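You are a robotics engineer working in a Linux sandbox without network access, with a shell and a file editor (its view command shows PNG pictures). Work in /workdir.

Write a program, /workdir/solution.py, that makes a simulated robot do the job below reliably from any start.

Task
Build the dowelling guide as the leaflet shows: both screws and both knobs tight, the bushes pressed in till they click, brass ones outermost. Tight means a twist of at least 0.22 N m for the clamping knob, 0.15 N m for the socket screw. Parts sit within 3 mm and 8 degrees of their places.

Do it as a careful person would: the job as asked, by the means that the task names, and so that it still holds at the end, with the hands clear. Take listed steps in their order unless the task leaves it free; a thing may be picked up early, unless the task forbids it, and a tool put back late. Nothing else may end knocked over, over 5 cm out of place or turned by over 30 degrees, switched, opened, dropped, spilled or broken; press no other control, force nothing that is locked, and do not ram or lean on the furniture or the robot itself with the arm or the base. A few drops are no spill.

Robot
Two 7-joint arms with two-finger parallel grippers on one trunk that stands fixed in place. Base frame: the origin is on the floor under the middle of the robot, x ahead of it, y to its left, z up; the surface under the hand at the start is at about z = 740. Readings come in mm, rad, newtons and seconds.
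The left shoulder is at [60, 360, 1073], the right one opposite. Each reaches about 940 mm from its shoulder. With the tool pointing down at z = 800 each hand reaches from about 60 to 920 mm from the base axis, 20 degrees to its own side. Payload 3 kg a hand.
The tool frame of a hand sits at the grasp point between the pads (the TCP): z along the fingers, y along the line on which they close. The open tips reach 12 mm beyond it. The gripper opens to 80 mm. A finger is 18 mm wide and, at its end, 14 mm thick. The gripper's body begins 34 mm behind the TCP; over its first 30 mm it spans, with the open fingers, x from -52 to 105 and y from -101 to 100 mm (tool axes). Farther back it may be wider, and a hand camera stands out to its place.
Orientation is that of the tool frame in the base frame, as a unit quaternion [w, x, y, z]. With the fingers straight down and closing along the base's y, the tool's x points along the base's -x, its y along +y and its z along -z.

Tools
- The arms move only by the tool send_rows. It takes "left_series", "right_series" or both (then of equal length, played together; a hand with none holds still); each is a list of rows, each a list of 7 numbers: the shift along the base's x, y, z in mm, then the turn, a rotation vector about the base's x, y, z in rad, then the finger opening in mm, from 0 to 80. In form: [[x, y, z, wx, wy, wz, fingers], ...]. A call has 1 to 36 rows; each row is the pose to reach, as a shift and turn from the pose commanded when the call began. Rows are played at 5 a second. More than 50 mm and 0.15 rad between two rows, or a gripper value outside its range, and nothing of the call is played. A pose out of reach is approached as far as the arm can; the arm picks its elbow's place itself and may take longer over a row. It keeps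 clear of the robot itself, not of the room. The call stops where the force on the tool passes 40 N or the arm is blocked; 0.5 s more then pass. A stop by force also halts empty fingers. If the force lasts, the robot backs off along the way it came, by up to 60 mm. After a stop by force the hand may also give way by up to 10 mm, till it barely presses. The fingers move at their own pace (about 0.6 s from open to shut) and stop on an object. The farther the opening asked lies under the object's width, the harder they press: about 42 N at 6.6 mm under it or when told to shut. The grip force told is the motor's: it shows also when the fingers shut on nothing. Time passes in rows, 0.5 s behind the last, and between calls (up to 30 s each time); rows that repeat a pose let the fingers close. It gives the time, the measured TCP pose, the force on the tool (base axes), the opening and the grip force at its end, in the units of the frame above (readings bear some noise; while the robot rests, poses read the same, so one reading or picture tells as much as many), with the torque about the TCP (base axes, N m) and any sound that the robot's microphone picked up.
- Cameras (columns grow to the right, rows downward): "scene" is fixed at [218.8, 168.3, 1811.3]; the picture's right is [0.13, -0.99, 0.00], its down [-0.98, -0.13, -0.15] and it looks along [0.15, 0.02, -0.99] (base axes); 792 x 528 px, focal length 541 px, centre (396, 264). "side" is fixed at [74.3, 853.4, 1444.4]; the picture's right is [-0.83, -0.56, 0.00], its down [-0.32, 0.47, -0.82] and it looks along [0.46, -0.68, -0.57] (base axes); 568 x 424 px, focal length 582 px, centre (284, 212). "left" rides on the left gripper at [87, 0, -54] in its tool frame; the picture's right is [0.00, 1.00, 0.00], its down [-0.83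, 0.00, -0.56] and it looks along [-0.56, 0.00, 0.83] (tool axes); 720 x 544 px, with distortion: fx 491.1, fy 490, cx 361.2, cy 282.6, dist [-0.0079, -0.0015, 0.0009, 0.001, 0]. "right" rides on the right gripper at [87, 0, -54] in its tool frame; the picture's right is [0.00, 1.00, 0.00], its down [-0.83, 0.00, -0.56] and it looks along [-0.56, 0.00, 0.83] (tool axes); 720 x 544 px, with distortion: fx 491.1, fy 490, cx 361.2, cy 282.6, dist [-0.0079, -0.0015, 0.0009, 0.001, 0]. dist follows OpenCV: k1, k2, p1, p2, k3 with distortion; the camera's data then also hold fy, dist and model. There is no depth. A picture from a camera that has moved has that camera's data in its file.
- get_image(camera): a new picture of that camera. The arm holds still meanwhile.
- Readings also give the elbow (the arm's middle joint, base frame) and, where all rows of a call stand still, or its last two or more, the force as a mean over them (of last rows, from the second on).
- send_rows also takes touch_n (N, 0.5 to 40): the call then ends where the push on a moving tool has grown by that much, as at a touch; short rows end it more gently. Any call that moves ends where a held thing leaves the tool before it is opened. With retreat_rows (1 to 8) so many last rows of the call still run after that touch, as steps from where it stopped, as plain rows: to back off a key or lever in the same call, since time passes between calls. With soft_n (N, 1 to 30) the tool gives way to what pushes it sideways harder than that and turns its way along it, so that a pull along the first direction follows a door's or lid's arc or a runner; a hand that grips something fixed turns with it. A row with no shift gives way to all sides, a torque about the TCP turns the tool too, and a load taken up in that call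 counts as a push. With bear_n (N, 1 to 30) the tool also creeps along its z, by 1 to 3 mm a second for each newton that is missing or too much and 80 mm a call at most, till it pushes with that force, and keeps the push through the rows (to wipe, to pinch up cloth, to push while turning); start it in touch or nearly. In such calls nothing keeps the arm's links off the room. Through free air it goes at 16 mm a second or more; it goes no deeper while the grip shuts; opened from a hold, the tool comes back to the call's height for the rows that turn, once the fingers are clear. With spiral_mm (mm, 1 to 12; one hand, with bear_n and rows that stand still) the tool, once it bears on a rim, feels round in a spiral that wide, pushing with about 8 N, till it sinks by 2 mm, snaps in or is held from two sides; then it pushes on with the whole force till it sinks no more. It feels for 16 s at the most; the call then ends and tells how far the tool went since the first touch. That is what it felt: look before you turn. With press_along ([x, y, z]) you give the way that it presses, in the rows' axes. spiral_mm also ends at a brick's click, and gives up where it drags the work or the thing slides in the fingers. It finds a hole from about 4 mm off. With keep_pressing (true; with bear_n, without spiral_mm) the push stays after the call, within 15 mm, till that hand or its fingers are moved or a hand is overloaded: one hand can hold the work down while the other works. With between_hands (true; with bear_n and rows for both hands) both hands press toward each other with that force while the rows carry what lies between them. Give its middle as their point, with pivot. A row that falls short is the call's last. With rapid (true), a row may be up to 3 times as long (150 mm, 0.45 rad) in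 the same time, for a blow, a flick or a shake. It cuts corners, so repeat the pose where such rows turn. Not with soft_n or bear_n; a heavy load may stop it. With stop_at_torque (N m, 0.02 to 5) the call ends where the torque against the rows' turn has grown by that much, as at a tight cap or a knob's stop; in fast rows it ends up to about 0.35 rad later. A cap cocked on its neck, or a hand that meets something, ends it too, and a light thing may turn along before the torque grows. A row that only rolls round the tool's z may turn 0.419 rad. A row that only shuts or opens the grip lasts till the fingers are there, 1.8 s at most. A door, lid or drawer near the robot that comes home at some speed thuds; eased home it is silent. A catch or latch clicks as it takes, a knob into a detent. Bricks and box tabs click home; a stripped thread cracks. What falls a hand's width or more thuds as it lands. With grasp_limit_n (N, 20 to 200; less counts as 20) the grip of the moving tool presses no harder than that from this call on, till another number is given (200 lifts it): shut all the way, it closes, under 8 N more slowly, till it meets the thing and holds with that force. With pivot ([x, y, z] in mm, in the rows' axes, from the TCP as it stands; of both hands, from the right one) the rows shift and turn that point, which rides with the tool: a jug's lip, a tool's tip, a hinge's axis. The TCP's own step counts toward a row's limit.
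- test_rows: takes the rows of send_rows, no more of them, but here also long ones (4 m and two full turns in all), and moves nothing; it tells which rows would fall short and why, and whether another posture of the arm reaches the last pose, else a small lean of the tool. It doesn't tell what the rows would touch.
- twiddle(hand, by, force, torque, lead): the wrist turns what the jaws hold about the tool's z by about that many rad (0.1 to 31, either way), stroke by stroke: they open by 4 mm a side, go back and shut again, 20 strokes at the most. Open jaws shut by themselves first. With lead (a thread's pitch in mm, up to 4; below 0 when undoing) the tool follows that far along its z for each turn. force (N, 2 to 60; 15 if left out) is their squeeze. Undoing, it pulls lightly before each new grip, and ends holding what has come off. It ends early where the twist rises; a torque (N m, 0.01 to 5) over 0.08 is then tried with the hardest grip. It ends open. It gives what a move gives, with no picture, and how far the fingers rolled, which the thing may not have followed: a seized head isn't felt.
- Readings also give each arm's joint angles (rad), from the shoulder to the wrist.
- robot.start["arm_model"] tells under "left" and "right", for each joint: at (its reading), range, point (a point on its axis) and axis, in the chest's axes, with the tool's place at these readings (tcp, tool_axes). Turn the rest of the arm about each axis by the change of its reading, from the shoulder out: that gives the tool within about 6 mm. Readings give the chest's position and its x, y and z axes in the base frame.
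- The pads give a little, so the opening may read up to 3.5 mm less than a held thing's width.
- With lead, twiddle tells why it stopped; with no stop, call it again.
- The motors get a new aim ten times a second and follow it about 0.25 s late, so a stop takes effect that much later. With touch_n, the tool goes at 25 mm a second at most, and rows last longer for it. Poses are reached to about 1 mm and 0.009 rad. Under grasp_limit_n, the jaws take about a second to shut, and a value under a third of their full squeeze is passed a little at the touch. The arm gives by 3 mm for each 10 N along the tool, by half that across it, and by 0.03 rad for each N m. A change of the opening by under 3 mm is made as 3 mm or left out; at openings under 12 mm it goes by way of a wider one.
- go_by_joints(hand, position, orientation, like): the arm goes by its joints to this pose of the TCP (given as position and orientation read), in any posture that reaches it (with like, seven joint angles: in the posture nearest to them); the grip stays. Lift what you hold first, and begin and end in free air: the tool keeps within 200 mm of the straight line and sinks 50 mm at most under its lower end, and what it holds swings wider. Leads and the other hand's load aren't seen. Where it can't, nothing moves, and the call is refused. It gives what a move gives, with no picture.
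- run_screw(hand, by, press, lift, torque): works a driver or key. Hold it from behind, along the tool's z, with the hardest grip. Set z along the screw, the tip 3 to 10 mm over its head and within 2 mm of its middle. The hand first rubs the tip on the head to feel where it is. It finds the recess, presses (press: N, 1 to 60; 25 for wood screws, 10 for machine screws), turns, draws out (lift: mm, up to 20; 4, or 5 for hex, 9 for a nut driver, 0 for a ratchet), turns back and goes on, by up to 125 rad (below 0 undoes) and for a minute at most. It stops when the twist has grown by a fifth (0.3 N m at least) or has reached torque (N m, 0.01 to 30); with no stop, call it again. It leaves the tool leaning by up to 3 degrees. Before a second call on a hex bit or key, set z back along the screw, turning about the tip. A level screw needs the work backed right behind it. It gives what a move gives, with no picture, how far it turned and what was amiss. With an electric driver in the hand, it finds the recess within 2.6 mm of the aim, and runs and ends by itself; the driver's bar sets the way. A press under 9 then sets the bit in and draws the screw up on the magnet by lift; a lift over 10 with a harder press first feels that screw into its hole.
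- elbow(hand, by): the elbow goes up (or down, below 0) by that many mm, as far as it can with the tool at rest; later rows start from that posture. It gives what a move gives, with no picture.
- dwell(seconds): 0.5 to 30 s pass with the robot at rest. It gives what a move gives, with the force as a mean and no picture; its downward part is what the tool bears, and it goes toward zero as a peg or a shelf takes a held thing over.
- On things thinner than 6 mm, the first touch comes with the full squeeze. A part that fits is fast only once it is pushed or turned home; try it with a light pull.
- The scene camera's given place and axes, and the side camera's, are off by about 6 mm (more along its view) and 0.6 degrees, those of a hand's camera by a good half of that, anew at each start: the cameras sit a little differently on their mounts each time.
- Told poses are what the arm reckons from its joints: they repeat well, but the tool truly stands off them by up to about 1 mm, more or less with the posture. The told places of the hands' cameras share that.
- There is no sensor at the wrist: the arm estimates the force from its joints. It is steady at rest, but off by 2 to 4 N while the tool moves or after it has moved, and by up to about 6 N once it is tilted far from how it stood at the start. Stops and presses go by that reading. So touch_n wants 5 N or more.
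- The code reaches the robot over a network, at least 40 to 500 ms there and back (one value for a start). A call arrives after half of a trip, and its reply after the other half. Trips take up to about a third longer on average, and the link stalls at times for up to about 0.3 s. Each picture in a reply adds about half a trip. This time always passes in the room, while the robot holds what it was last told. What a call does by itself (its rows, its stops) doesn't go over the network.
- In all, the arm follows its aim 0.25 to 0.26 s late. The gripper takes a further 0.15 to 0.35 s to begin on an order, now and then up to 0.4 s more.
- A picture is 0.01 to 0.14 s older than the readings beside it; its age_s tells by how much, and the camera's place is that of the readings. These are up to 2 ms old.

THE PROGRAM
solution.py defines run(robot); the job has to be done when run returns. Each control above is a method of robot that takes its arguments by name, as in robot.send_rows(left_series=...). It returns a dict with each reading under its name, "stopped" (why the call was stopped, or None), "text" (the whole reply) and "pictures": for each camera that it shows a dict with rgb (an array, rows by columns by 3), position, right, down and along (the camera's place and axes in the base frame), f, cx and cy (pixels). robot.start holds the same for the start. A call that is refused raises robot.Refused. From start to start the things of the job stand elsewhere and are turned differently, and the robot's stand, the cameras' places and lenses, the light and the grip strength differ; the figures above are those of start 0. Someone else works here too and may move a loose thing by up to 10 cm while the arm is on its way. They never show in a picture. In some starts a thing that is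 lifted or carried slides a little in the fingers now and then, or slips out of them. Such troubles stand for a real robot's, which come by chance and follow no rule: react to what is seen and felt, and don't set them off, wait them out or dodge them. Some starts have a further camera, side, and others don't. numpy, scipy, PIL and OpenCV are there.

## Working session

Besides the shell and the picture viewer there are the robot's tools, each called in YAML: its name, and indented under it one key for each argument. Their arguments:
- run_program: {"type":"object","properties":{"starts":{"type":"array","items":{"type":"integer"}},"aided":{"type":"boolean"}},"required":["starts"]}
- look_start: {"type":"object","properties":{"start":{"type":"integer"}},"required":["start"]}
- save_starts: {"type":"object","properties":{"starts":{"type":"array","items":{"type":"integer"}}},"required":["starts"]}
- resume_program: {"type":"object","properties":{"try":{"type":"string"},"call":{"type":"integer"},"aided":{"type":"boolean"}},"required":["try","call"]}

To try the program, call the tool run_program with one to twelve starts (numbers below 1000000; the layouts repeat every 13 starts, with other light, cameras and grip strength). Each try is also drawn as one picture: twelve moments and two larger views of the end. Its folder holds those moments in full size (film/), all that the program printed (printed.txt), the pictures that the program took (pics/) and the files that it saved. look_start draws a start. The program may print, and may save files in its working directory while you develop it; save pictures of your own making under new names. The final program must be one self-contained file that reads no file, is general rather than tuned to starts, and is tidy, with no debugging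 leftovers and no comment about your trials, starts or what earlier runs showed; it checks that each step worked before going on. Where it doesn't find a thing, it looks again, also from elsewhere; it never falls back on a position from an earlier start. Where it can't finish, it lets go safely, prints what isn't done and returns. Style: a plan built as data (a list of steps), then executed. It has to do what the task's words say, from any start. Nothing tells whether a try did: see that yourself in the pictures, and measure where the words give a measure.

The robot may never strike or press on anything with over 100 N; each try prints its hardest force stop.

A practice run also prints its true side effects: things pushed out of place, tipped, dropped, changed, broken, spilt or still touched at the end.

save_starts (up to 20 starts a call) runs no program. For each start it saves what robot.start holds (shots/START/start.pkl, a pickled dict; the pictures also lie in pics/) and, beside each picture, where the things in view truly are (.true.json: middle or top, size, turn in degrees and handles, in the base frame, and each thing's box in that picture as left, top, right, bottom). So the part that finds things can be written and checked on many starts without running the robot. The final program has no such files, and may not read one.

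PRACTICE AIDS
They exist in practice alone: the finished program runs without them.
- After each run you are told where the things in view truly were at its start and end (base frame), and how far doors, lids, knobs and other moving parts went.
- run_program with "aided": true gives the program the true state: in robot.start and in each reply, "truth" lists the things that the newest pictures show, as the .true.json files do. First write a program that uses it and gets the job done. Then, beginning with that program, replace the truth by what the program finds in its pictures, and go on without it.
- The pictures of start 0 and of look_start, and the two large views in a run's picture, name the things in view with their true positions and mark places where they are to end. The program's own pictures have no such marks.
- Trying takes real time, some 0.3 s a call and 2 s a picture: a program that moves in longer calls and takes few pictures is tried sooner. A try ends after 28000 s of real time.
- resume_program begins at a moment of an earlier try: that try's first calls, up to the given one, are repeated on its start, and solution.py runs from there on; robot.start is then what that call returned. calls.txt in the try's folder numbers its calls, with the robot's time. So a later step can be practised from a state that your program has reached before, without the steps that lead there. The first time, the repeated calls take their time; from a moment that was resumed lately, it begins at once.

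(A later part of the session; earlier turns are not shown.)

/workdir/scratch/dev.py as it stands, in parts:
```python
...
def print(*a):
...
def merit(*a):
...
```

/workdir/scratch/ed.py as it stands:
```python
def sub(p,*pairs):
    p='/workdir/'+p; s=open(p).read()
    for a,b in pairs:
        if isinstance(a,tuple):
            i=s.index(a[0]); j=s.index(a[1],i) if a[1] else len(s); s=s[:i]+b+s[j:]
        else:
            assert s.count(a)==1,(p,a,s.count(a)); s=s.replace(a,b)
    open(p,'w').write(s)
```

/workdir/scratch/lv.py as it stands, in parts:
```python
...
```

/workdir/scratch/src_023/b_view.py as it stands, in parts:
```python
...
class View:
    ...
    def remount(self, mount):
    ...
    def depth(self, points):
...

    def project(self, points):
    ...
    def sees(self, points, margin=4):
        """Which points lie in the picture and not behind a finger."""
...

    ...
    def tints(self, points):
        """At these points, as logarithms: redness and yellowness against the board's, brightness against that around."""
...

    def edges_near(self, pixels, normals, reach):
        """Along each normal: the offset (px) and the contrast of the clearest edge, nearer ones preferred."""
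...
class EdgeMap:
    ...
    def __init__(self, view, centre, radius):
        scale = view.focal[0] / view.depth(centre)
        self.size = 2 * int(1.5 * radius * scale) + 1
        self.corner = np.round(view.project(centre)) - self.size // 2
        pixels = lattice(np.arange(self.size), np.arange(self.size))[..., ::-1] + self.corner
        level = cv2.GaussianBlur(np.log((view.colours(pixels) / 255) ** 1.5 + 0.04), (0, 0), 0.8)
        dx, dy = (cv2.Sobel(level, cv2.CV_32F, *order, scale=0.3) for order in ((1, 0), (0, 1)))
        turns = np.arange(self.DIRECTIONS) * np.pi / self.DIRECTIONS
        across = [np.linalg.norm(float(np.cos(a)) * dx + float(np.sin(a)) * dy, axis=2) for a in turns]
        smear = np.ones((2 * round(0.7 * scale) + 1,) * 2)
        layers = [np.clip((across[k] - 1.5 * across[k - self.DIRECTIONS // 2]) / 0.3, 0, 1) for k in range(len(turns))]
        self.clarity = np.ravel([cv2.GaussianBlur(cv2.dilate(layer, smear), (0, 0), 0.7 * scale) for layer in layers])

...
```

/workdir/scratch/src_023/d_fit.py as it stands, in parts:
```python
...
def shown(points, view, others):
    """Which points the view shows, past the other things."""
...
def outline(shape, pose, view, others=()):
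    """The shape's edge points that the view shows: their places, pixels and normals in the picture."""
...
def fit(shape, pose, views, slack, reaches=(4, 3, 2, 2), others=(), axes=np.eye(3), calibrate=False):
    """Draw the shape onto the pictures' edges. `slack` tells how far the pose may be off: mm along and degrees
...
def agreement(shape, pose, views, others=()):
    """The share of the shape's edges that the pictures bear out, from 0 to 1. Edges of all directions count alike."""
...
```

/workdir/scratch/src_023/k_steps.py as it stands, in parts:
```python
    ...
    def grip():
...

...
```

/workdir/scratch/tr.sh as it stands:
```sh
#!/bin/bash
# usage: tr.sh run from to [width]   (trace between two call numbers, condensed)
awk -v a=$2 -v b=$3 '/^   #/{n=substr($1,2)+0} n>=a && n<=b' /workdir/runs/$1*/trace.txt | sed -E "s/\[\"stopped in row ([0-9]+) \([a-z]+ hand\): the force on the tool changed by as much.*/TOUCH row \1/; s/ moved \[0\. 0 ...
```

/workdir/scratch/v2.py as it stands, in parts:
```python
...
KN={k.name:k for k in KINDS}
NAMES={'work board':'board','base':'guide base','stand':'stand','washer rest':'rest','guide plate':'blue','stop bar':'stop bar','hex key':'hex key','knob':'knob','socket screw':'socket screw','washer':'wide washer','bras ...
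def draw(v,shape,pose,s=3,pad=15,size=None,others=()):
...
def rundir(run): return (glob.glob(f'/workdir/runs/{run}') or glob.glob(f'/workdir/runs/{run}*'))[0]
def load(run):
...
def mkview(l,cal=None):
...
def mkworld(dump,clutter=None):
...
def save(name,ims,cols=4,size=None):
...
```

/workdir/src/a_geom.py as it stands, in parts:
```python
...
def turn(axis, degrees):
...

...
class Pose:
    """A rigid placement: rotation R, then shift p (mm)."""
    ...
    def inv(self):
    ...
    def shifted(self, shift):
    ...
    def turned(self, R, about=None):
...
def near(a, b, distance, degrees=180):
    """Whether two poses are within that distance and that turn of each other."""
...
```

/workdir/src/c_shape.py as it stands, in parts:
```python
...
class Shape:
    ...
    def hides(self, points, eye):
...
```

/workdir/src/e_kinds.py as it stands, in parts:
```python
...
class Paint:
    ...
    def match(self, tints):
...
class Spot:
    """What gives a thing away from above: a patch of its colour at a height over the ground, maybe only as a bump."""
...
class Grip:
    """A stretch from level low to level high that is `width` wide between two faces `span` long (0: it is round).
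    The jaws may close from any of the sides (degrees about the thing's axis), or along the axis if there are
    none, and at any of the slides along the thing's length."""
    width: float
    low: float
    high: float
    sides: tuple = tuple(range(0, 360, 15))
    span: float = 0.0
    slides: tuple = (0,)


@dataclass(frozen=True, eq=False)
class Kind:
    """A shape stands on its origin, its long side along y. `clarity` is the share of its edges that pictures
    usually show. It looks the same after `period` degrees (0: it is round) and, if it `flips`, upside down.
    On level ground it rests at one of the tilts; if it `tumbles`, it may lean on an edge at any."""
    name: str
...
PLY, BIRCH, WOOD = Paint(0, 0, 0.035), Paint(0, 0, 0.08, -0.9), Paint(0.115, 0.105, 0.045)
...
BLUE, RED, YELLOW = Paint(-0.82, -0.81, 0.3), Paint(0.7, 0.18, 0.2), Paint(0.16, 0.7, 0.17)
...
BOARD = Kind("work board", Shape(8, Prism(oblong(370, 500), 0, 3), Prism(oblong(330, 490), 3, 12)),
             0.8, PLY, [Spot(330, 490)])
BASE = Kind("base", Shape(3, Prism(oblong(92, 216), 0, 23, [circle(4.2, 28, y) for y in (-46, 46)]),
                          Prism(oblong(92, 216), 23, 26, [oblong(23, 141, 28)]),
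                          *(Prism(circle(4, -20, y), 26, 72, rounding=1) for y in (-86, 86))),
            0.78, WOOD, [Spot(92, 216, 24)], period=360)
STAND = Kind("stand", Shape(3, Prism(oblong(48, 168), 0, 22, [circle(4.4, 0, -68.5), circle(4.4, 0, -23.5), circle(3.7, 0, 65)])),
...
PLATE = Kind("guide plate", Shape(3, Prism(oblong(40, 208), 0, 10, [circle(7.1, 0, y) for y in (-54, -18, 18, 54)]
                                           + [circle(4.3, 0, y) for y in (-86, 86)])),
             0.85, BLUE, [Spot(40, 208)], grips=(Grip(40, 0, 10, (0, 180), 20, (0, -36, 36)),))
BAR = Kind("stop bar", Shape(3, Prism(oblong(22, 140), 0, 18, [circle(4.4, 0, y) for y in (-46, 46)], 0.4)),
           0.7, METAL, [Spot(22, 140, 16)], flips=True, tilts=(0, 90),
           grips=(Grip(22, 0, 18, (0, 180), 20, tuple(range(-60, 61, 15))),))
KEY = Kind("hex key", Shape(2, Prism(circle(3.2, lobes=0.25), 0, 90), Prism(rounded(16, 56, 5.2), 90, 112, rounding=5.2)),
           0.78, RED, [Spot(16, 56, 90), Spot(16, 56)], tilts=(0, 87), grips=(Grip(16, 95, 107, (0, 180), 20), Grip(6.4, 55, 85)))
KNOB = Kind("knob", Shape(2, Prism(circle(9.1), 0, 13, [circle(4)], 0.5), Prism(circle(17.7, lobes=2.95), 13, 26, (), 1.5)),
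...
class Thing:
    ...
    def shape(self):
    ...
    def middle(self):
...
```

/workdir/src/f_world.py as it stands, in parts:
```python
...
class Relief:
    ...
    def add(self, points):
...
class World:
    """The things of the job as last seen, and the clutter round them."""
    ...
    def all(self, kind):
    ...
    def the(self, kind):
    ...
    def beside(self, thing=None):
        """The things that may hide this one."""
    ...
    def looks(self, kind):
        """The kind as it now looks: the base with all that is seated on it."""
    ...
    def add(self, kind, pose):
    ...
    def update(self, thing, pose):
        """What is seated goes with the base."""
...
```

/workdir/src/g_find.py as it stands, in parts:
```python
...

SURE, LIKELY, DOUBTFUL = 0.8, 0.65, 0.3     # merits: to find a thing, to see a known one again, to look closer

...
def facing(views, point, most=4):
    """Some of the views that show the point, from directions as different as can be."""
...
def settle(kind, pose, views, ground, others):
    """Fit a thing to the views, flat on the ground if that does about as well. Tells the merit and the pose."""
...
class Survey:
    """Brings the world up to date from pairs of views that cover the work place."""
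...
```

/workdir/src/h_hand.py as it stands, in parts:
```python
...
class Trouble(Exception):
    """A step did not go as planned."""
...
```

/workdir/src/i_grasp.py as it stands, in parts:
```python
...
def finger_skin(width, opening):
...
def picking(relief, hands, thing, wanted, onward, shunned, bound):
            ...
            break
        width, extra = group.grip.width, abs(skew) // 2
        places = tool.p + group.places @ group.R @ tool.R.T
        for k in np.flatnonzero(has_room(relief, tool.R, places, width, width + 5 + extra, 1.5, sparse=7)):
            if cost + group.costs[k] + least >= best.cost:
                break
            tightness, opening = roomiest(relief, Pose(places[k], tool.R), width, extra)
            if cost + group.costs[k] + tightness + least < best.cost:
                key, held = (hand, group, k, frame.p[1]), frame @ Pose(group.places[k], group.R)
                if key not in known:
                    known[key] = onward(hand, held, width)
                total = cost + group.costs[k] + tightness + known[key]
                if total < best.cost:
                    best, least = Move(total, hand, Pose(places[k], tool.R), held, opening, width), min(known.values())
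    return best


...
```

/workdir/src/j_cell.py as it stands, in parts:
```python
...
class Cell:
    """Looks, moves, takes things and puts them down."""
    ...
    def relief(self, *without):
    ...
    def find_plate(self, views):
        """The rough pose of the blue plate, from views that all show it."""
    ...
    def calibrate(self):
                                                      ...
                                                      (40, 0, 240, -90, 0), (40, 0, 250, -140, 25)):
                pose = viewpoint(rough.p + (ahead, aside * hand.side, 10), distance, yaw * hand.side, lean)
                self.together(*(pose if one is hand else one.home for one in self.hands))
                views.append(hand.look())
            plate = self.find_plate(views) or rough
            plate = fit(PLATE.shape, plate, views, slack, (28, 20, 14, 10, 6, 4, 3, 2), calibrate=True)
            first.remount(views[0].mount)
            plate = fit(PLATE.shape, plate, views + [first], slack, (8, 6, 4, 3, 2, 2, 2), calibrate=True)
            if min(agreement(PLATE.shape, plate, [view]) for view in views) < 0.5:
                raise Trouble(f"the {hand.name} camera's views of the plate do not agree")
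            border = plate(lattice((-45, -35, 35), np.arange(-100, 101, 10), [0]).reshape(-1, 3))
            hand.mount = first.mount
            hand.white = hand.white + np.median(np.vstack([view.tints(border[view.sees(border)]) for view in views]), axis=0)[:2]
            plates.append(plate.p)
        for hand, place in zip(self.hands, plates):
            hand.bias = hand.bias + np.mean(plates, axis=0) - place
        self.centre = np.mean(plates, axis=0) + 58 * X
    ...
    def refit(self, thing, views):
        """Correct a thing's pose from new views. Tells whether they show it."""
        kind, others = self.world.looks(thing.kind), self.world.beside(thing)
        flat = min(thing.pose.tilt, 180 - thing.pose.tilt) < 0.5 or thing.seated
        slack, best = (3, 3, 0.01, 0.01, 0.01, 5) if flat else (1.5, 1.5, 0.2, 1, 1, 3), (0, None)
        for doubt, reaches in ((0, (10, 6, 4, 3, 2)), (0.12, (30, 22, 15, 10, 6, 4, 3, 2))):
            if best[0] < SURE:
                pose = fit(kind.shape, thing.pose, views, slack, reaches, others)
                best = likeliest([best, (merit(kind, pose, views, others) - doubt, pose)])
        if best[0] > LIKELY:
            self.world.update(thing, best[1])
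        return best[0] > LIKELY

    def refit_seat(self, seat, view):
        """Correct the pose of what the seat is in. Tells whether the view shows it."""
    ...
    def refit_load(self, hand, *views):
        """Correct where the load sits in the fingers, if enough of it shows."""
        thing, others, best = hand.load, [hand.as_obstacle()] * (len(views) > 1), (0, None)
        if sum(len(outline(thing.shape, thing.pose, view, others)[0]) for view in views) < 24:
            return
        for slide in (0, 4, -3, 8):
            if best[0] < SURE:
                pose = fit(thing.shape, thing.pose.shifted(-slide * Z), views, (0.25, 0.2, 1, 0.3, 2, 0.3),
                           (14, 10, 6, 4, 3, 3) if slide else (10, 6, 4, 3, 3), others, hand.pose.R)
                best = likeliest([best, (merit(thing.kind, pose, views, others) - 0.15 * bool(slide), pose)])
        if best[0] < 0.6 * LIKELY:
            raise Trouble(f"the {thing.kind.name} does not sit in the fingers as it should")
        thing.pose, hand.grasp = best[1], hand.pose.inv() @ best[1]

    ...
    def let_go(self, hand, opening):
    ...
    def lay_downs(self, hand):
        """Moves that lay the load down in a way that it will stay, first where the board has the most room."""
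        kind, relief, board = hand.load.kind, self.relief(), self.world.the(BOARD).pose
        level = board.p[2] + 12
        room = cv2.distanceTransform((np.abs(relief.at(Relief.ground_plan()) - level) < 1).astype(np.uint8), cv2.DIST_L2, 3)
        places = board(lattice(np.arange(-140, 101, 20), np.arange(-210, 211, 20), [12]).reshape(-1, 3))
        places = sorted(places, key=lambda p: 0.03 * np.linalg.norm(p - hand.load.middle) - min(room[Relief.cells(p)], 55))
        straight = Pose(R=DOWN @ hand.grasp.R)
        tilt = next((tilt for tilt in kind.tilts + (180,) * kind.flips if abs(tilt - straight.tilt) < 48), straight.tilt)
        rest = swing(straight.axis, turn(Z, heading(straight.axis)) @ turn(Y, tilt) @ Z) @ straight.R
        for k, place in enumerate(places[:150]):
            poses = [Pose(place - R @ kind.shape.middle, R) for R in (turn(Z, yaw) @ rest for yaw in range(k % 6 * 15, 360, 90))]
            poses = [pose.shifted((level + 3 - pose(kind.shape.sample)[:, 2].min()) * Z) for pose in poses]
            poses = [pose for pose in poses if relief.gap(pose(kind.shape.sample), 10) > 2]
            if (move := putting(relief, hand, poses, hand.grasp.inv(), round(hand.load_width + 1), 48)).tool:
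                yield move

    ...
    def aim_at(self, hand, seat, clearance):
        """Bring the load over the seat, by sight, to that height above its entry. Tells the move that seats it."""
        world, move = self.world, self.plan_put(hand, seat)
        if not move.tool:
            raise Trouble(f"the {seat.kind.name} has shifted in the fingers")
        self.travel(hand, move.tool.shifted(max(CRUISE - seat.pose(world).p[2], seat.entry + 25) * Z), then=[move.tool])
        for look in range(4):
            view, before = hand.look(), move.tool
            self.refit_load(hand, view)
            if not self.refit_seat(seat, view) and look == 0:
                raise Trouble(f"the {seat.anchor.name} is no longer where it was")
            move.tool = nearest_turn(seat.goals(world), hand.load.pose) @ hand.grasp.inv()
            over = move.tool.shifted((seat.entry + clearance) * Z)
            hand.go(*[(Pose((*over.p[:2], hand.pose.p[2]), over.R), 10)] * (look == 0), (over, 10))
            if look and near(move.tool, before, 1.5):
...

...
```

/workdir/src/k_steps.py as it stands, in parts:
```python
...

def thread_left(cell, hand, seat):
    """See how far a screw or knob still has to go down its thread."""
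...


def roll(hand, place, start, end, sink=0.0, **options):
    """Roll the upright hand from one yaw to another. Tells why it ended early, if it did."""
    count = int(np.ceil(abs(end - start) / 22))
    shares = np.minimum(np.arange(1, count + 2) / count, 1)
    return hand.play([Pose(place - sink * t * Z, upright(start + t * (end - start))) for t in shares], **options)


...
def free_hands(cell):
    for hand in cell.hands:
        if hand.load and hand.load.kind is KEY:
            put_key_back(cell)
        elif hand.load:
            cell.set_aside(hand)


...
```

```bash
cd /workdir; scratch/tr.sh 026_start42 144 226 | grep -v "photograph" | grep -vE "^   #[0-9]+ [0-9.]+ [lr] " | cut -c1-150 | head -40; python3 scratch/sh.py 026_start42:79:all 026_start42:80:all 026_start42:57:all 026_start42:59:all
```

```text
   #144 pic 62 left inspect
inspect True stop bar [506.8 114.7 784.4] yaw -179.4 tilt 8.0 err[-0.2 -0.3 -1.6] yaw -89.0 tilt 9 moved [-1.1 -0.4  0.4] [1.05, 0.48]
PRINT lay the stop bar in the recess: the stop bar does not sit in its place
   #147 242.6 go_b l 0  p[441.1, 469.7, 1039.9] F[2.1, -1.4, -0.3] T-0.02 w29.7 
   #182 pic 79 left inspect
   #185 pic 80 left inspect
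   #188 pic 81 left inspect
inspect False base [480.4 114.9 788. ] yaw -0.1 tilt 0.0 err[-0.6 -0.1 -0. ] yaw -90.0 tilt 0 [0.26, 0.27, 0.27, 0.26, 0.27, 0.27] cpu 3.6
survey 
      work board [439.1 114.6 746. ] yaw -179.9 tilt 0.0 
      stand [515.5 -75.7 763. ] yaw -90.0 tilt 0.0 
      washer rest [519.6 300.2 759. ] yaw 90.0 tilt 0.0 err[-0.4  0.2 -0. ] yaw 0.0 tilt 0
      guide plate [381.6 114.4 757. ] yaw 179.9 tilt 0.0 err[-0.4 -0.6  0. ] yaw -90.0 tilt 0
      stop bar [506.8 114.7 784.4] yaw -179.4 tilt 8.0 err[-0.2 -0.3 -1.6] yaw -89.0 tilt 9
      hex key [582.  -75.7 808.5] yaw 0.1 tilt 0.2 
      knob [364.8 259.4 765. ] yaw 33.3 tilt 0.0 err[-0.2 -0.6  0. ] yaw 93.0 tilt 0
      brass bush [580.5 229.9 760. ] yaw -0.6 tilt 1.2 err[-0.5 -0.1 -2. ] yaw -57.0 tilt 0
      brass bush [263.  183.6 752.9] yaw -0.8 tilt 0.0 err[ 0.  -0.4 -0.1] yaw -29.0 tilt 0
      washer [547.3 299.5 767. ] yaw -7.2 tilt 0.0 err[-0.7 -0.5 -0. ] yaw -90.0 tilt 0
      washer [491.9 300.4 765.4] yaw -4.9 tilt 2.6 err[-0.1  0.4 -1.6] yaw -90.0 tilt 0
      steel bush [264.7 -58.6 752.9] yaw -0.5 tilt 0.0 err[-0.3 -0.6 -0.1] yaw 126.0 tilt 0
      screw [643.3 144.6 743.5] yaw -61.7 tilt 82.0 err[ 0.3 -0.4 -1.5] yaw 52.0 tilt 82
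      screw [262.1 142.1 747.9] yaw 144.1 tilt 81.8 err[ 0.1 -0.9 -0.1] yaw -55.0 tilt 82
      spacer [268.6 323.8 760. ] yaw 64.7 tilt 23.9 err[-0.4 -0.2 -1. ] yaw 65.0 tilt 25
      spacer [309.4 -50.6 763. ] yaw 4.8 tilt 0.0 err[-0.6 -0.6  0. ] yaw -85.0 tilt 0
      knob [646.3  -1.6 753.8] yaw 30.9 tilt 54.4 err[ 0.3 -0.6 -1.2] yaw -103.0 tilt 52
      steel bush [239.3   9.9 749.9] yaw 23.8 tilt 180.0 err[ 0.3 -0.1 -0.1] yaw 15.0 tilt 180
      base [480.5 114.5 788. ] yaw -0.0 tilt 0.0 err[-0.5 -0.5 -0. ] yaw -90.0 tilt 0  [1.06, 0.89, 0.88, 0.87, 0.87, 0.55] cpu 22.5
plan_pick cost 7.2 left p[508.3 114.7 795. ] lean 8 yaw -89 held[ 0.   0.  19.7] psi 0 w 22 o 34
   #225 pic 98 left inspect
```

View /workdir/scratch/o.png

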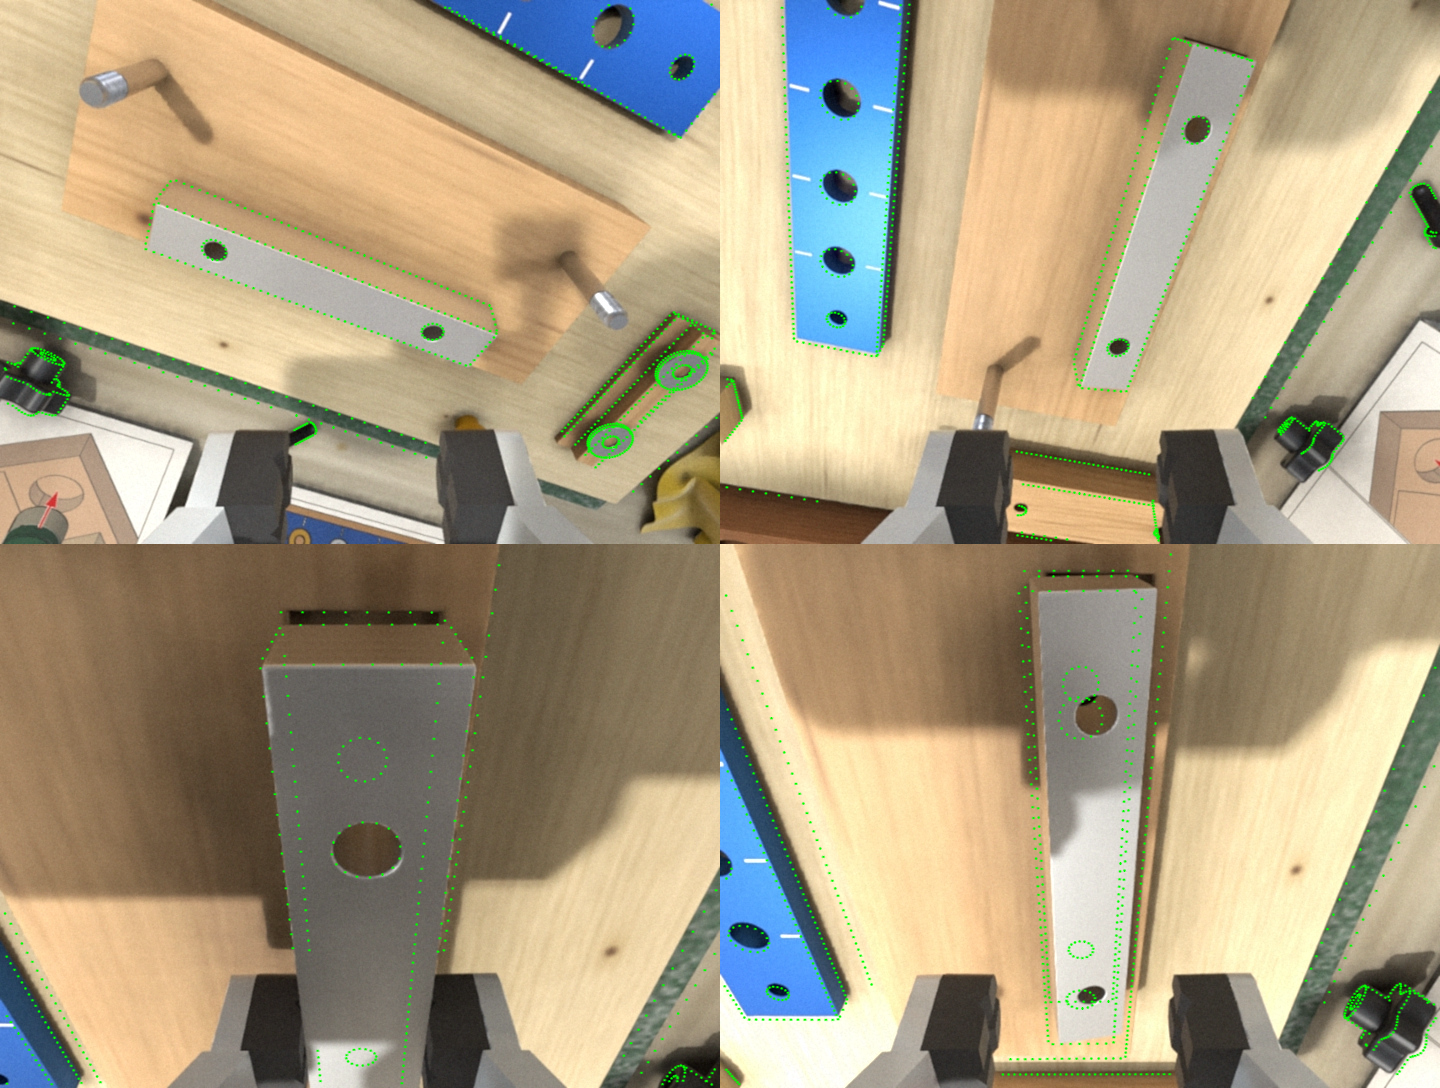

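```bash
cd /workdir; cat > scratch/w1.py <<'E'
exec(open('/workdir/scratch/v2.py').read())
L=load('026_start42')
pose=Pose((481,115,752),turn(Z,0))
for k in [56,57,59,79,80,81]+list(range(63,79)):
    l=L[k]; v=mkview(l); w=mkworld(l['world']); others=[t for t in w.things if t.kind not in (BASE,BOARD)]
    if not v.sees(pose(BASE.shape.middle)[None],20)[0]: continue
    p=fit(BASE.shape,pose,[v],(3,3,.01,.01,.01,3),(4,3,2),others)
    pts=p(BASE.shape.sample); sh=~BASE.shape.hides(BASE.shape.sample,p.inv()(v.pose.p))&shown(pts,v,others)
    t=v.tints(pts[sh])
    print(k,l['tag'],p.p-pose.p,'agree %.2f'%agreement(BASE.shape,p,[v],others),'paint %.2f'%WOOD.match(t).mean(),np.median(t,0),v.white,'merit %.2f'%merit(BASE,p,[v],others))
E
python3 scratch/w1.py; grep calibrate runs/026*/trace.txt | grep -v pic | cut -c1-330
```

```text
56 aim_at [-0.29  0.25 -0.  ] agree 0.55 paint 0.75 [ 0.11  0.08 -0.01] [0.08 0.2 ] merit 0.70
59 confirm [-0.13 -0.37  0.  ] agree 0.31 paint 0.56 [ 0.11  0.08 -0.11] [0.08 0.2 ] merit 0.40
79 inspect [-0.08  0.46 -0.  ] agree 0.40 paint 0.81 [ 0.12  0.1  -0.08] [0.08 0.2 ] merit 0.52
80 inspect [-0.18 -0.6  -0.  ] agree 0.44 paint 0.82 [ 0.11  0.09 -0.09] [0.08 0.2 ] merit 0.56
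81 inspect [ 0.14  0.19 -0.  ] agree 0.55 paint 0.70 [ 0.11  0.08 -0.09] [0.08 0.2 ] merit 0.70
67 photograph [-1.08 -0.46 -0.  ] agree 0.67 paint 0.84 [ 0.12  0.08 -0.09] [0.1 0.2] merit 0.86
71 photograph [-0.18 -0.2  -0.  ] agree 0.59 paint 0.79 [ 0.11  0.09 -0.08] [0.08 0.2 ] merit 0.75
72 photograph [-0.61 -0.06 -0.  ] agree 0.62 paint 0.77 [ 0.11  0.08 -0.09] [0.08 0.2 ] merit 0.79
75 photograph [ 0.81  0.93 -0.  ] agree 0.64 paint 0.37 [ 0.07  0.08 -0.11] [0.08 0.2 ] merit 0.82
76 photograph [-0.58  1.3  -0.  ] agree 0.77 paint 0.70 [ 0.11  0.07 -0.09] [0.08 0.2 ] merit 0.99
runs/026_start39/trace.txt:calibrate [(array([ 1.4,  0.3, -1.7]), array([ 0. ,  0. , -0.3]), array([-0.8, -0.3, -0. ]), [0.14, 0.26]), (array([1.8, 0.7, 4.6]), array([0.2, 0.1, 0.3]), array([0.8, 0.3, 0. ]), [0.15, 0.27])]   cpu 3.5
runs/026_start41/trace.txt:calibrate [(array([0.5, 3.7, 4.6]), array([-0.2, -0. , -0.2]), array([-0.5,  0.5, -0. ]), [0.12, 0.25]), (array([-1.5, -0.8,  7.5]), array([0.3, 0.2, 0.1]), array([ 0.5, -0.5,  0. ]), [0.08, 0.21])]   cpu 3.4
runs/026_start42/trace.txt:calibrate RAISED []
runs/026_start42/trace.txt:calibrate [(array([-1.2,  1.1,  4. ]), array([0.1, 0.3, 0.3]), array([-1. ,  0.1, -0. ]), [0.08, 0.2]), (array([ 2. ,  0.3, -1.5]), array([ 0. , -0. ,  0.3]), array([ 1. , -0.1,  0. ]), [0.1, 0.2])]   cpu 3.4
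runs/026_start43/trace.txt:calibrate [(array([ 2. , -2.2,  3.8]), array([0.3, 0.3, 0.2]), array([ 0.1, -0.4, -0.1]), [0.14, 0.27]), (array([ 1.7, -3.5,  5.1]), array([-0.1, -0.2,  0.2]), array([-0.1,  0.4,  0.1]), [0.13, 0.23])]   cpu 3.4
runs/026_start44/trace.txt:calibrate [(array([ 0.1, -4.7,  4.5]), array([ 0. , -0.2, -0.2]), array([-0.2,  0.4, -0. ]), [0.12, 0.22]), (array([0.2, 2.4, 2.7]), array([-0.2, -0.2, -0.2]), array([ 0.2, -0.4,  0. ]), [0.1, 0.21])]   cpu 3.5
runs/026_start46/trace.txt:calibrate [(array([ 0.4,  1.2, -6.4]), array([-0.3, -0.2, -0.4]), array([-0.4, -0.6, -0. ]), [0.11, 0.25]), (array([-2.4,  0.5, -5. ]), array([ 0.1, -0. , -0.3]), array([0.4, 0.6, 0. ]), [0.16, 0.28])]   cpu 3.7
runs/026_start47/trace.txt:calibrate [(array([-4.3,  1.9, -1.5]), array([ 0.4, -0.1, -0.4]), array([-0. ,  0.6,  0. ]), [0.13, 0.3]), (array([-2.9,  1.5,  4.2]), array([-0.3,  0.1, -0.3]), array([ 0. , -0.6, -0. ]), [0.17, 0.29])]   cpu 3.4
runs/026_start48/trace.txt:calibrate [(array([-1.3,  1.6,  0.1]), array([0.1, 0.4, 0.2]), array([ 0.3, -0.3, -0.1]), [0.1, 0.16]), (array([ 1.9, -0.2,  3.1]), array([-0.2,  0.3, -0.4]), array([-0.3,  0.3,  0.1]), [0.1, 0.17])]   cpu 3.8
runs/026_start50/trace.txt:calibrate [(array([2.8, 1.4, 3.9]), array([ 0.2,  0.1, -0. ]), array([-0.4,  0.3,  0.1]), [0.12, 0.21]), (array([-0.3,  0.9, -3. ]), array([-0.2,  0.2,  0.4]), array([ 0.4, -0.3, -0.1]), [0.12, 0.24])]   cpu 3.4
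runs/026_start51/trace.txt:calibrate [(array([-2.9,  1.5,  0.9]), array([-0.4,  0.1, -0.3]), array([ 0.6, -1.7,  0.1]), [0.17, 0.26]), (array([-0.3, -1.4, -3.8]), array([-0.4, -0.1, -0.1]), array([-0.6,  1.7, -0.1]), [0.17, 0.25])]   cpu 3.7
```

```bash
cd /workdir; cat > scratch/w2.py <<'E'
exec(open('/workdir/scratch/v2.py').read())
def agree(shape,pose,views,others,cs):
    marks, counts = np.zeros((len(cs),4)), np.full(4, 1e-3)
    for view in views:
        points, pixels, normals = outline(shape, pose, view, others)
        if len(points) >= 8:
            tolerance = max(1.0, 0.25 * view.focal[0] / view.depth(points).mean())
            offset, contrast = view.edges_near(pixels, normals, 2 * tolerance)
            direction = np.round(np.arctan2(normals[:, 1], normals[:, 0]) * 4 / np.pi).astype(int) % 4
            for i,c in enumerate(cs): marks[i] += np.bincount(direction, np.minimum(contrast / c, 1) * np.exp(-0.5 * (offset / tolerance) ** 2), 4)
            counts += np.bincount(direction, minlength=4)
    return np.array([np.average((m / counts) ** 0.5, weights=np.minimum(counts, counts.sum() / 10)) ** 2 for m in marks])
cs=(0.3,0.2,0.14,0.1); rng=np.random.default_rng(0); R={'true':[],'false':[],'trueC':[],'falseC':[]}
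for run in sorted(glob.glob('/workdir/runs/026*')):
    try: L=load(run.split('/')[-1])
    except Exception: continue
    for i,l in enumerate(L):
        if l['tag'] not in('aim_at','confirm','thread_left','inspect'): continue
        w=mkworld(l['world']); T=[t for t in l['truth'] or [] if 'guide base' in t['name']]
        if not w.all(BASE) or not T: continue
        n=sum(t.seated for t in w.things)
        if n and rng.random()>0.3 or n>=8: continue
        b=w.the(BASE); v=mkview(l)
        if l['tag']=='inspect' and not v.sees(b.middle[None],20)[0] or np.linalg.norm(b.middle-T[0]['centre'])>6: continue
        w.update(b,Pose((*T[0]['centre'][:2],752),b.pose.R)); kind=w.looks(BASE); others=w.beside(b); S='C' if n else ''
        def sc(p):
            a=agree(kind.shape,p,[v],others,cs); m=merit(kind,p,[v],others)*kind.clarity
            return a*m/max(a[0],1e-6)
        p=fit(kind.shape,b.pose,[v],(3,3,.01,.01,.01,5),(4,3,2),others); R['true'+S].append(sc(p))
        for _ in range(2):
            d=turn(Z,rng.uniform(0,360))@X*rng.uniform(15,100)
            p=fit(kind.shape,b.pose.shifted(d).turned(turn(Z,rng.uniform(-10,10))),[v],(3,3,.01,.01,.01,5),(10,6,4,3,2),others)
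            if np.linalg.norm(p.p-b.pose.p)>5: R['false'+S].append(sc(p))
for k,v in R.items(): print(k,len(v)); print(np.percentile(v,[0,5,25,50] if 'true' in k else [50,90,98,100],axis=0).T)
E
time python3 scratch/w2.py
```

```text
true 60
[[0.21 0.34 0.46 0.55]
 [0.28 0.44 0.52 0.61]
 [0.36 0.45 0.57 0.66]
 [0.39 0.46 0.59 0.7 ]]
false 120
[[0.14 0.21 0.29 0.62]
 [0.19 0.27 0.35 0.66]
 [0.25 0.35 0.43 0.68]
 [0.31 0.44 0.51 0.69]]
trueC 83
[[0.26 0.52 0.64 0.7 ]
 [0.33 0.54 0.67 0.73]
 [0.4  0.57 0.69 0.74]
 [0.48 0.59 0.7  0.75]]
falseC 166
[[0.17 0.24 0.31 0.62]
 [0.22 0.3  0.37 0.62]
 [0.28 0.38 0.43 0.63]
 [0.35 0.45 0.5  0.63]]
real	0m22.089s
user	0m22.034s
sys	0m0.186s
```

```bash
cd /workdir; cat > scratch/w3.py <<'E'
exec(open('/workdir/scratch/v2.py').read())
seen=set()
for run in sorted(glob.glob('/workdir/runs/0*'))[::-1]:
    s=run.split('start')[-1]
    if s in seen: continue
    try: L=load(run.split('/')[-1])
    except Exception: continue
    try: V=[mkview(l) for l in L if l['tag']=='photograph'][:16]
    except Exception: continue
    W=[l for l in L if l['tag']=='pick' and 'world' in l]
    if len(V)<16 or not W: continue
    seen.add(s); w=mkworld(W[0]['world']); out=[]
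    for t in w.things:
        views=facing(V,t.middle); out.append((t.kind.name,merit(t.kind,t.pose,views,w.beside(t))))
    b=w.the(BASE); views=facing(V,b.middle); f=settle(BASE,b.pose.turned(turn(Z,180)),views,w.relief(b),w.beside(b))[0]
    print(s,' '.join(f'{n[:3] if " " not in n else n[:2]+n.split()[1][:2]} {m:.2f}' for n,m in out if m<0.9 or n=='base'),'| flip %.2f'%f)
E
time python3 scratch/w3.py
```

```text
51 bas 1.01 | flip 0.50
50 bas 0.95 | flip 0.52
48 bas 0.98 | flip 0.48
47 bas 1.03 spa 0.89 brbu 0.83 stbu 0.70 | flip 0.53
44 bas 0.97 stbu 0.89 | flip 0.49
43 bas 1.00 | flip 0.50
42 bas 0.89 stba 0.88 stbu 0.88 | flip 0.47
41 bas 1.02 kno 0.89 | flip 0.51
39 bas 0.96 heke 0.84 spa 0.89 | flip 0.49
8 bas 0.96 was 0.90 spa 0.88 | flip 0.49
7 bas 0.96 | flip 0.46
5 bas 0.91 sta 0.84 stbu 0.89 | flip 0.54
3 bas 0.96 | flip 0.48
2 bas 1.02 kno 0.85 | flip 0.51
0 bas 0.93 stbu 0.81 spa 0.86 | flip 0.42
38 bas 0.83 stba 0.87 heke 0.82 was 0.90 stbu 0.85 | flip 0.43
37 bas 0.99 heke 0.81 | flip 0.55
35 bas 1.09 heke 0.79 | flip 0.61
34 bas 1.01 | flip 0.55
33 bas 0.98 heke 0.88 | flip 0.47
31 bas 0.98 heke 0.80 stbu 0.89 | flip 0.45
30 bas 1.02 heke 0.84 | flip 0.59
29 bas 0.91 heke 0.48 spa 0.86 stbu 0.87 | flip 0.50
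28 bas 1.02 | flip 0.54
26 bas 0.99 heke 0.84 spa 0.86 | flip 0.48
real	0m24.410s
user	0m26.233s
sys	0m0.676s
```

```bash
cd /workdir; cat > scratch/w4.py <<'E'
exec(open('/workdir/scratch/v2.py').read())
L=load('026_start42'); print([ (i,l['cam'],l['tag']) for i,l in enumerate(L[:20])])
c=Cell(NS(start=pickle.load(open('/workdir/shots/0/start.pkl','rb'))))
for off in (0,7):
    first=mkview(L[off]); views=[mkview(l) for l in L[off+2:off+7]]
    rough=c.find_plate([first,mkview(L[off+1])]); plate=c.find_plate(views) or rough; print(rough.p,rough.yaw,plate.p,plate.yaw)
    slack=(20, 20, 0.1, 0.01, 0.01, 5)
    plate = fit(PLATE.shape, plate, views, slack, (28, 20, 14, 10, 6, 4, 3, 2), calibrate=True); print(plate.p,plate.yaw,views[0].mount)
    first.remount(views[0].mount)
    plate = fit(PLATE.shape, plate, views + [first], slack, (8, 6, 4, 3, 2, 2, 2), calibrate=True); print(plate.p,plate.yaw,views[0].mount)
    print([round(agreement(PLATE.shape, plate, [view]),2) for view in views])
    if off==0: save('o',[draw(v,PLATE.shape,plate,size=450) for v in views],cols=5)
E
python3 scratch/w4.py
```

```text
[(0, 'left', 'calibrate'), (1, 'right', 'calibrate'), (2, 'left', 'calibrate'), (3, 'left', 'calibrate'), (4, 'left', 'calibrate'), (5, 'left', 'calibrate'), (6, 'left', 'calibrate'), (7, 'left', 'calibrate'), (8, 'right', 'calibrate'), (9, 'left', 'calibrate'), (10, 'left', 'calibrate'), (11, 'left', 'calibrate'), (12, 'left', 'calibrate'), (13, 'left', 'calibrate'), (14, 'right', 'calibrate'), (15, 'right', 'calibrate'), (16, 'right', 'calibrate'), (17, 'right', 'calibrate'), (18, 'right', 'calibrate'), (19, 'right', 'photograph')]
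[380. 112. 752.] 0.0 [382. 114. 752.] 0.0
[382.54 114.75 751.99] 0.36410937717635256 [-0.51  2.14  3.55  0.01  0.   -0.  ]
[382.52 114.88 751.98] 0.15539327928632293 [-1.63  0.92  3.17  0.    0.01  0.  ]
[0.48, 0.97, 0.89, 0.52, 0.84]
[380. 110. 752.] 0.0 [382. 114. 752.] 0.0
[382.6  114.38 752.  ] 0.22937341572592232 [-0.64  2.57  3.93  0.01  0.    0.  ]
[382.63 114.32 752.  ] 0.01944123985702287 [-1.19  1.15  4.01  0.    0.01  0.  ]
[0.93, 0.77, 0.88, 0.54, 0.8]
```

View /workdir/scratch/o.png

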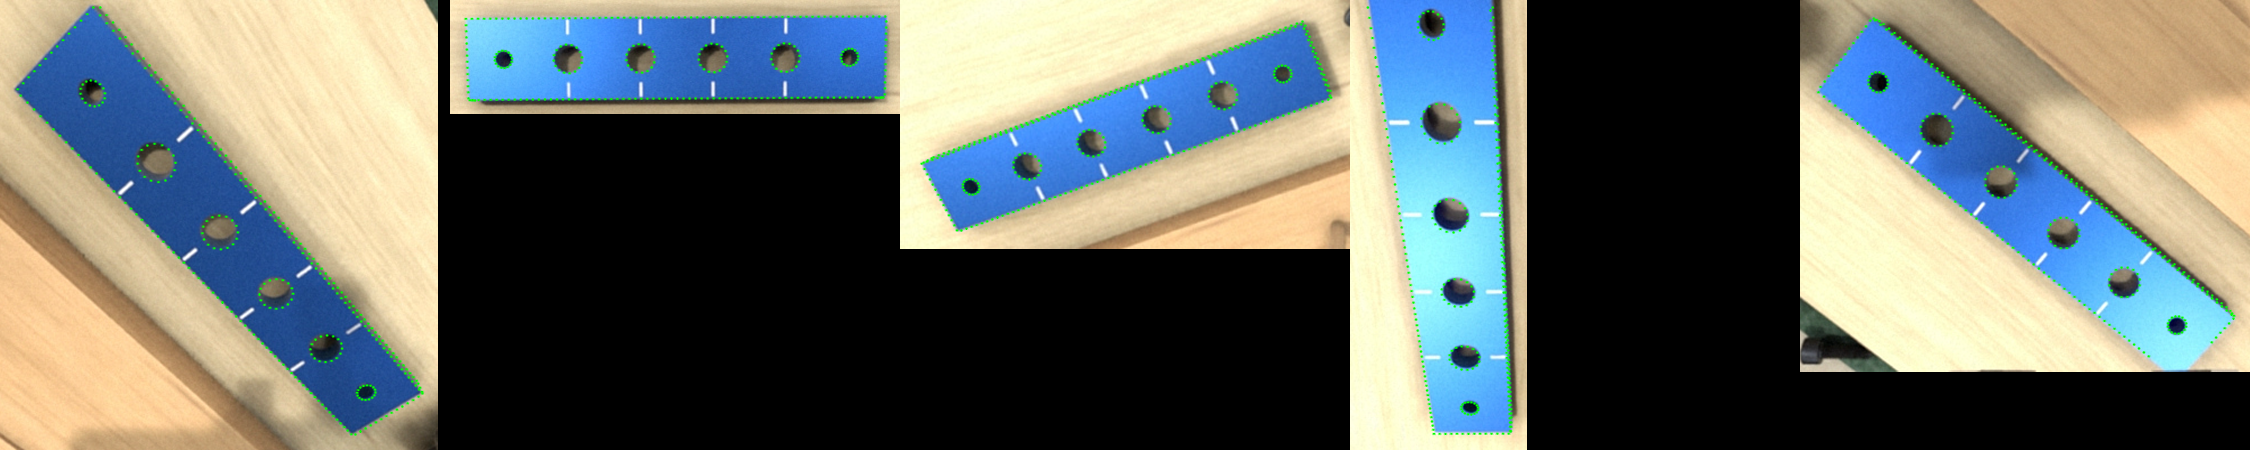

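```bash
cd /workdir; cp -r src scratch/src_026; cat > scratch/p1.py <<'E'
exec(open('/workdir/scratch/ed.py').read())
sub('src/k_steps.py',
('''    count = int(np.ceil(abs(end - start) / 22))
    shares = np.minimum(np.arange(1, count + 2) / count, 1)
''','''    shares = [*np.linspace(0, 1, 2 + int(abs(end - start) / 22)), 1]
'''),
('''    for hand in cell.hands:
        if hand.load and hand.load.kind is KEY:
''','''    for hand in cell.hands:
        if not hand.load and hand.width > hand.opening + 2:
            cell.let_go(hand, hand.width + 12)
    for hand in cell.hands:
        if hand.load and hand.load.kind is KEY:
'''))
sub('src/e_kinds.py',('0.78, WOOD, [Spot(92, 216, 24)]','0.72, WOOD, [Spot(92, 216, 24)]'),('0.78, RED,','0.73, RED,'),
('''    slides: tuple = (0,)

''','''    slides: tuple = (0,)

    @property
    def thin(self):
        """Too thin for the pads to set it square."""
        return self.high - self.low < 4

'''))
sub('src/g_find.py',('SURE, LIKELY, DOUBTFUL = 0.8, 0.65, 0.3     # merits: to find a thing, to see a known one again, to look closer',
'''SURE, LIKELY = 0.8, 0.65        # merits: to find a thing, to see a known one again
FAIR, DOUBTFUL = 0.48, 0.3      # to see a large one just where it was, to look closer'''))
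sub('src/i_grasp.py',
('''                key, held = (hand, group, k, frame.p[1]), frame @ Pose(group.places[k], group.R)
''','''                key, held = (hand, group, k, frame.p[1], skew * group.grip.thin), frame @ Pose(group.places[k], group.R)
                if group.grip.thin:
                    held = thing.pose.inv() @ Pose(places[k], tool.R)
'''))
sub('src/j_cell.py',
('''            if min(agreement(PLATE.shape, plate, [view]) for view in views) < 0.5:''','''            if np.mean([agreement(PLATE.shape, plate, [view]) for view in views]) < 0.6:'''),
('''        if best[0] > LIKELY:
            self.world.update(thing, best[1])
        return best[0] > LIKELY
''','''        seen = best[0] > (FAIR if best[1] and not kind.grips and near(best[1], thing.pose, 2.5, 2) else LIKELY)
        if seen:
            self.world.update(thing, best[1])
        return seen
'''),
('''        for slide in (0, 4, -3, 8):
            if best[0] < SURE:
                pose = fit(thing.shape, thing.pose.shifted(-slide * Z), views, (0.25, 0.2, 1, 0.3, 2, 0.3),
''','''        slack = (0.4, 0.4, 1, 1.5, 4, 1.5) if thing.kind.grips[0].thin else (0.25, 0.2, 1, 0.3, 2, 0.3)
        for slide in (0, 4, -3, 8):
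            if best[0] < SURE:
                pose = fit(thing.shape, thing.pose.shifted(-slide * Z), views, slack,
'''),
('''            if not self.refit_seat(seat, view) and look == 0:
                raise Trouble(f"the {seat.anchor.name} is no longer where it was")
''','''            hidden = look and seat.kind is BAR
            if not hidden and not self.refit_seat(seat, view) and look == 0:
                raise Trouble(f"the {seat.anchor.name} is no longer where it was")
'''),
('''            poses = [pose.shifted((level + 3 - pose(kind.shape.sample)[:, 2].min()) * Z) for pose in poses]
''','''            poses = [pose.shifted((level + 3 - pose(lowest)[:, 2].min()) * Z) for pose in poses]
'''),
('''        for k, place in enumerate(places[:150]):
''','''        lowest = np.vstack([kind.shape.sample, hand.grasp.inv()(finger_skin(round(hand.width), round(hand.width) + 12))])
        for k, place in enumerate(places[:150]):
'''))
E
python3 scratch/p1.py; grep -n "def lay_downs" -A32 src/j_cell.py | tail -16
```

```text
418-
419-    def set_aside(self, hand, seat=None):
420-        """Lay the load down, if possible where it can be taken again in a way that gets it to the seat."""
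421-        moves = list(islice(self.lay_downs(hand), 12 if seat else 1))
422-        if not moves:
423-            raise Trouble(f"there is no room to lay the {hand.load.kind.name} down")
424-        laid = (Thing(hand.load.kind, move.tool.shifted(-3 * Z) @ hand.grasp) for move in moves)
425-        move = next((move for move, thing in zip(moves, laid) if seat and self.plan_pick(thing, seat).cost < 70), moves[0])
426-        self.travel(hand, move.tool.shifted(20 * Z), then=[move.tool])
427-        hand.feel(move.tool.shifted(-8 * Z))
428-        self.let_go(hand, move.opening)
429-
430-    def aim_at(self, hand, seat, clearance):
431-        """Bring the load over the seat, by sight, to that height above its entry. Tells the move that seats it."""
432-        world, move = self.world, self.plan_put(hand, seat)
433-        if not move.tool:
```

```bash
cd /workdir; cat > scratch/m2.py <<'E'
import resource,tracemalloc,collections
exec(open('/workdir/scratch/v2.py').read())
f=open(rundir('026_start42')+'/log.pkl','rb'); L=[pickle.load(f) for _ in range(40)]
V=[mkview(l) for l in L if l['tag']=='photograph'][:16]; del L
pairs=list(zip(V[::2],V[1::2]))
def rss(): return resource.getrusage(resource.RUSAGE_SELF).ru_maxrss//1024
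def wrap_(o,n):
    f=o[n] if isinstance(o,dict) else getattr(o,n)
    def g(*a,**k):
        b=rss(); r=f(*a,**k)
        if rss()>b+10: print(n,b,rss(),[getattr(x,'name',x) if not isinstance(x,np.ndarray) else x.shape for x in a][-3:])
        return r
    if isinstance(o,dict): o[n]=g
    else: setattr(o,n,g)
for n in('peaks','stereo','consensus','leaning_sheets','fit','merit'): wrap_(globals(),n)
wrap_(EdgeMap,'__init__'); wrap_(EdgeMap,'total'); wrap_(Survey,'painted')
s=Survey(World(),np.array([440.,114,752]),pairs); s.run()
E
python3 scratch/m2.py | cut -c1-200
```

```text
stereo 142 243 [<__main__.View object at 0x7fc59ff71a90>, <__main__.View object at 0x7fc5b92bef90>]
stereo 142 243 [<__main__.View object at 0x7fc5b92bef90>, <__main__.View object at 0x7fc59ff71a90>]
stereo 258 269 [<__main__.View object at 0x7fc59ffad350>, <__main__.View object at 0x7fc5a0396f50>]
stereo 258 269 [<__main__.View object at 0x7fc5a0396f50>, <__main__.View object at 0x7fc59ffad350>]
stereo 269 280 [<__main__.View object at 0x7fc59ff360b0>, <__main__.View object at 0x7fc59ff37690>]
stereo 269 280 [<__main__.View object at 0x7fc59ff37690>, <__main__.View object at 0x7fc59ff360b0>]
__init__ 321 631 [<__main__.View object at 0x7fc59ff37690>, (3,), np.float64(331.0643020341614)]
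__init__ 631 812 [<__main__.View object at 0x7fc5a0396f50>, (3,), np.float64(331.0643020341614)]
```

```bash
cd /workdir; cat > scratch/p2.py <<'E'
exec(open('/workdir/scratch/ed.py').read())
sub('src/b_view.py',
('''        self.size = 2 * int(1.5 * radius * scale) + 1
        self.corner = np.round(view.project(centre)) - self.size // 2
''','''        self.size = min(2 * int(1.5 * radius * scale) + 1, view.width + 40)
        self.corner = np.clip(np.round(view.project(centre)) - self.size // 2, -20, view.width + 20 - self.size)
'''))
E
python3 scratch/p2.py; time python3 scratch/m1.py; cat scratch/u8.py
```

```text
import 112 MB  now 96
views 138 MB  now 139
stereo1 231 MB  now 193
(184672, 3) float64
init 304 MB  now 196
run 308 MB  now 200
holds 308 MB  now 200
# plan all picks offline
exec(open('/workdir/scratch/v2.py').read())
def _mv(m): return f"cost {m.cost:5.1f} {m.hand.name:5s} lean {180-m.tool.tilt:.0f} yaw {m.hand.yaw(m.tool):.0f} held{m.held.p.round(1)} psi {180-m.held.tilt:.0f} w {m.width} o {m.opening}" if m.tool else 'NONE'
st0=pickle.load(open('/workdir/shots/0/start.pkl','rb'))
for arg in sys.argv[1:]:
    cell=Cell(NS(start=st0)); cell.world=w=mkworld(pickle.load(open(f'scratch/w{arg}.pkl','rb')),np.load(f'scratch/c{arg}.npy')); print('==',arg); t0=time.process_time()
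    for title,action,*a in PLAN:
        if action in (mount,press_in):
            seat=a[0]; things=sorted(w.loose(seat.kind),key=lambda t:np.linalg.norm(t.middle-seat.pose(w).p))
            for th in things:
                t=time.process_time(); m=cell.plan_pick(th,seat)
                if m.cost>30 : print(f'  {say(th)[:62]:62s}',_mv(m),f'cpu {time.process_time()-t:.1f}')
                if m.tool: break
            else:
                th=things[0]; t=time.process_time()
                try:
                    h,tool,sh=cell.plan_drag(th); th.pose=th.pose.shifted(sh); print('     drag',h.name,tool.p,f'lean {180-tool.tilt:.0f} yaw {h.yaw(tool):.0f}',tool.axis,sh,f'cpu {time.process_time()-t:.1f}',_mv(cell.plan_pick(th,seat)))
                except Trouble as e: print('     ',e)
            th.pose=seat.pose(w).shifted(-(6 if th.kind is SCREW else 7.5 if th.kind is KNOB else 0)*Z); th.seated=True
    print('  cpu',time.process_time()-t0)
real	0m41.951s
user	0m46.257s
sys	0m0.733s
```

```bash
cd /workdir; ls scratch/w*.pkl | tr '\n' ' '; (python3 scratch/u8.py 14.0 > scratch/o1.txt 2>&1 &) ; python3 scratch/u8.py 19.0; sleep 20; cat scratch/o1.txt
```

```text
scratch/w0.pkl scratch/w1.pkl scratch/w10.pkl scratch/w11.pkl scratch/w12.pkl scratch/w14.0.pkl scratch/w14.1.pkl scratch/w15.0.pkl scratch/w15.1.pkl scratch/w16.0.pkl scratch/w16.1.pkl scratch/w17.0.pkl scratch/w17.1.pkl scratch/w18.0.pkl scratch/w18.1.pkl scratch/w19.0.pkl scratch/w19.1.pkl scratch/w2.pkl scratch/w20.0.pkl scratch/w20.1.pkl scratch/w21.0.pkl scratch/w21.1.pkl scratch/w22.0.pkl scratch/w22.1.pkl scratch/w23.0.pkl scratch/w23.1.pkl scratch/w24.0.pkl scratch/w24.1.pkl scratch/w25.0.pkl scratch/w25.1.pkl scratch/w3.pkl scratch/w5.pkl scratch/w6.pkl scratch/w7.pkl scratch/w8.pkl scratch/w9.pkl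 == 19.0
  socket screw  [ 617.6 -145.3  757.3] yaw 1.3 tilt 81.7         cost  71.6 left  lean 7 yaw -91 held[ 3.1 11.6  6. ] psi 83 w 8 o 20 cpu 3.1
  socket screw  [ 539.8 -191.   757.4] yaw 87.5 tilt 80.8        NONE cpu 3.5
      the socket screw lies where the fingers cannot get at it
  brass bush    [ 500.1 -171.2  761.9] yaw -0.8 tilt 0.0         cost  33.2 left  lean 22 yaw -63 held[ 1.5 -2.7 26.4] psi 15 w 19.8 o 35.8 cpu 4.1
  cpu 31.888800281
```

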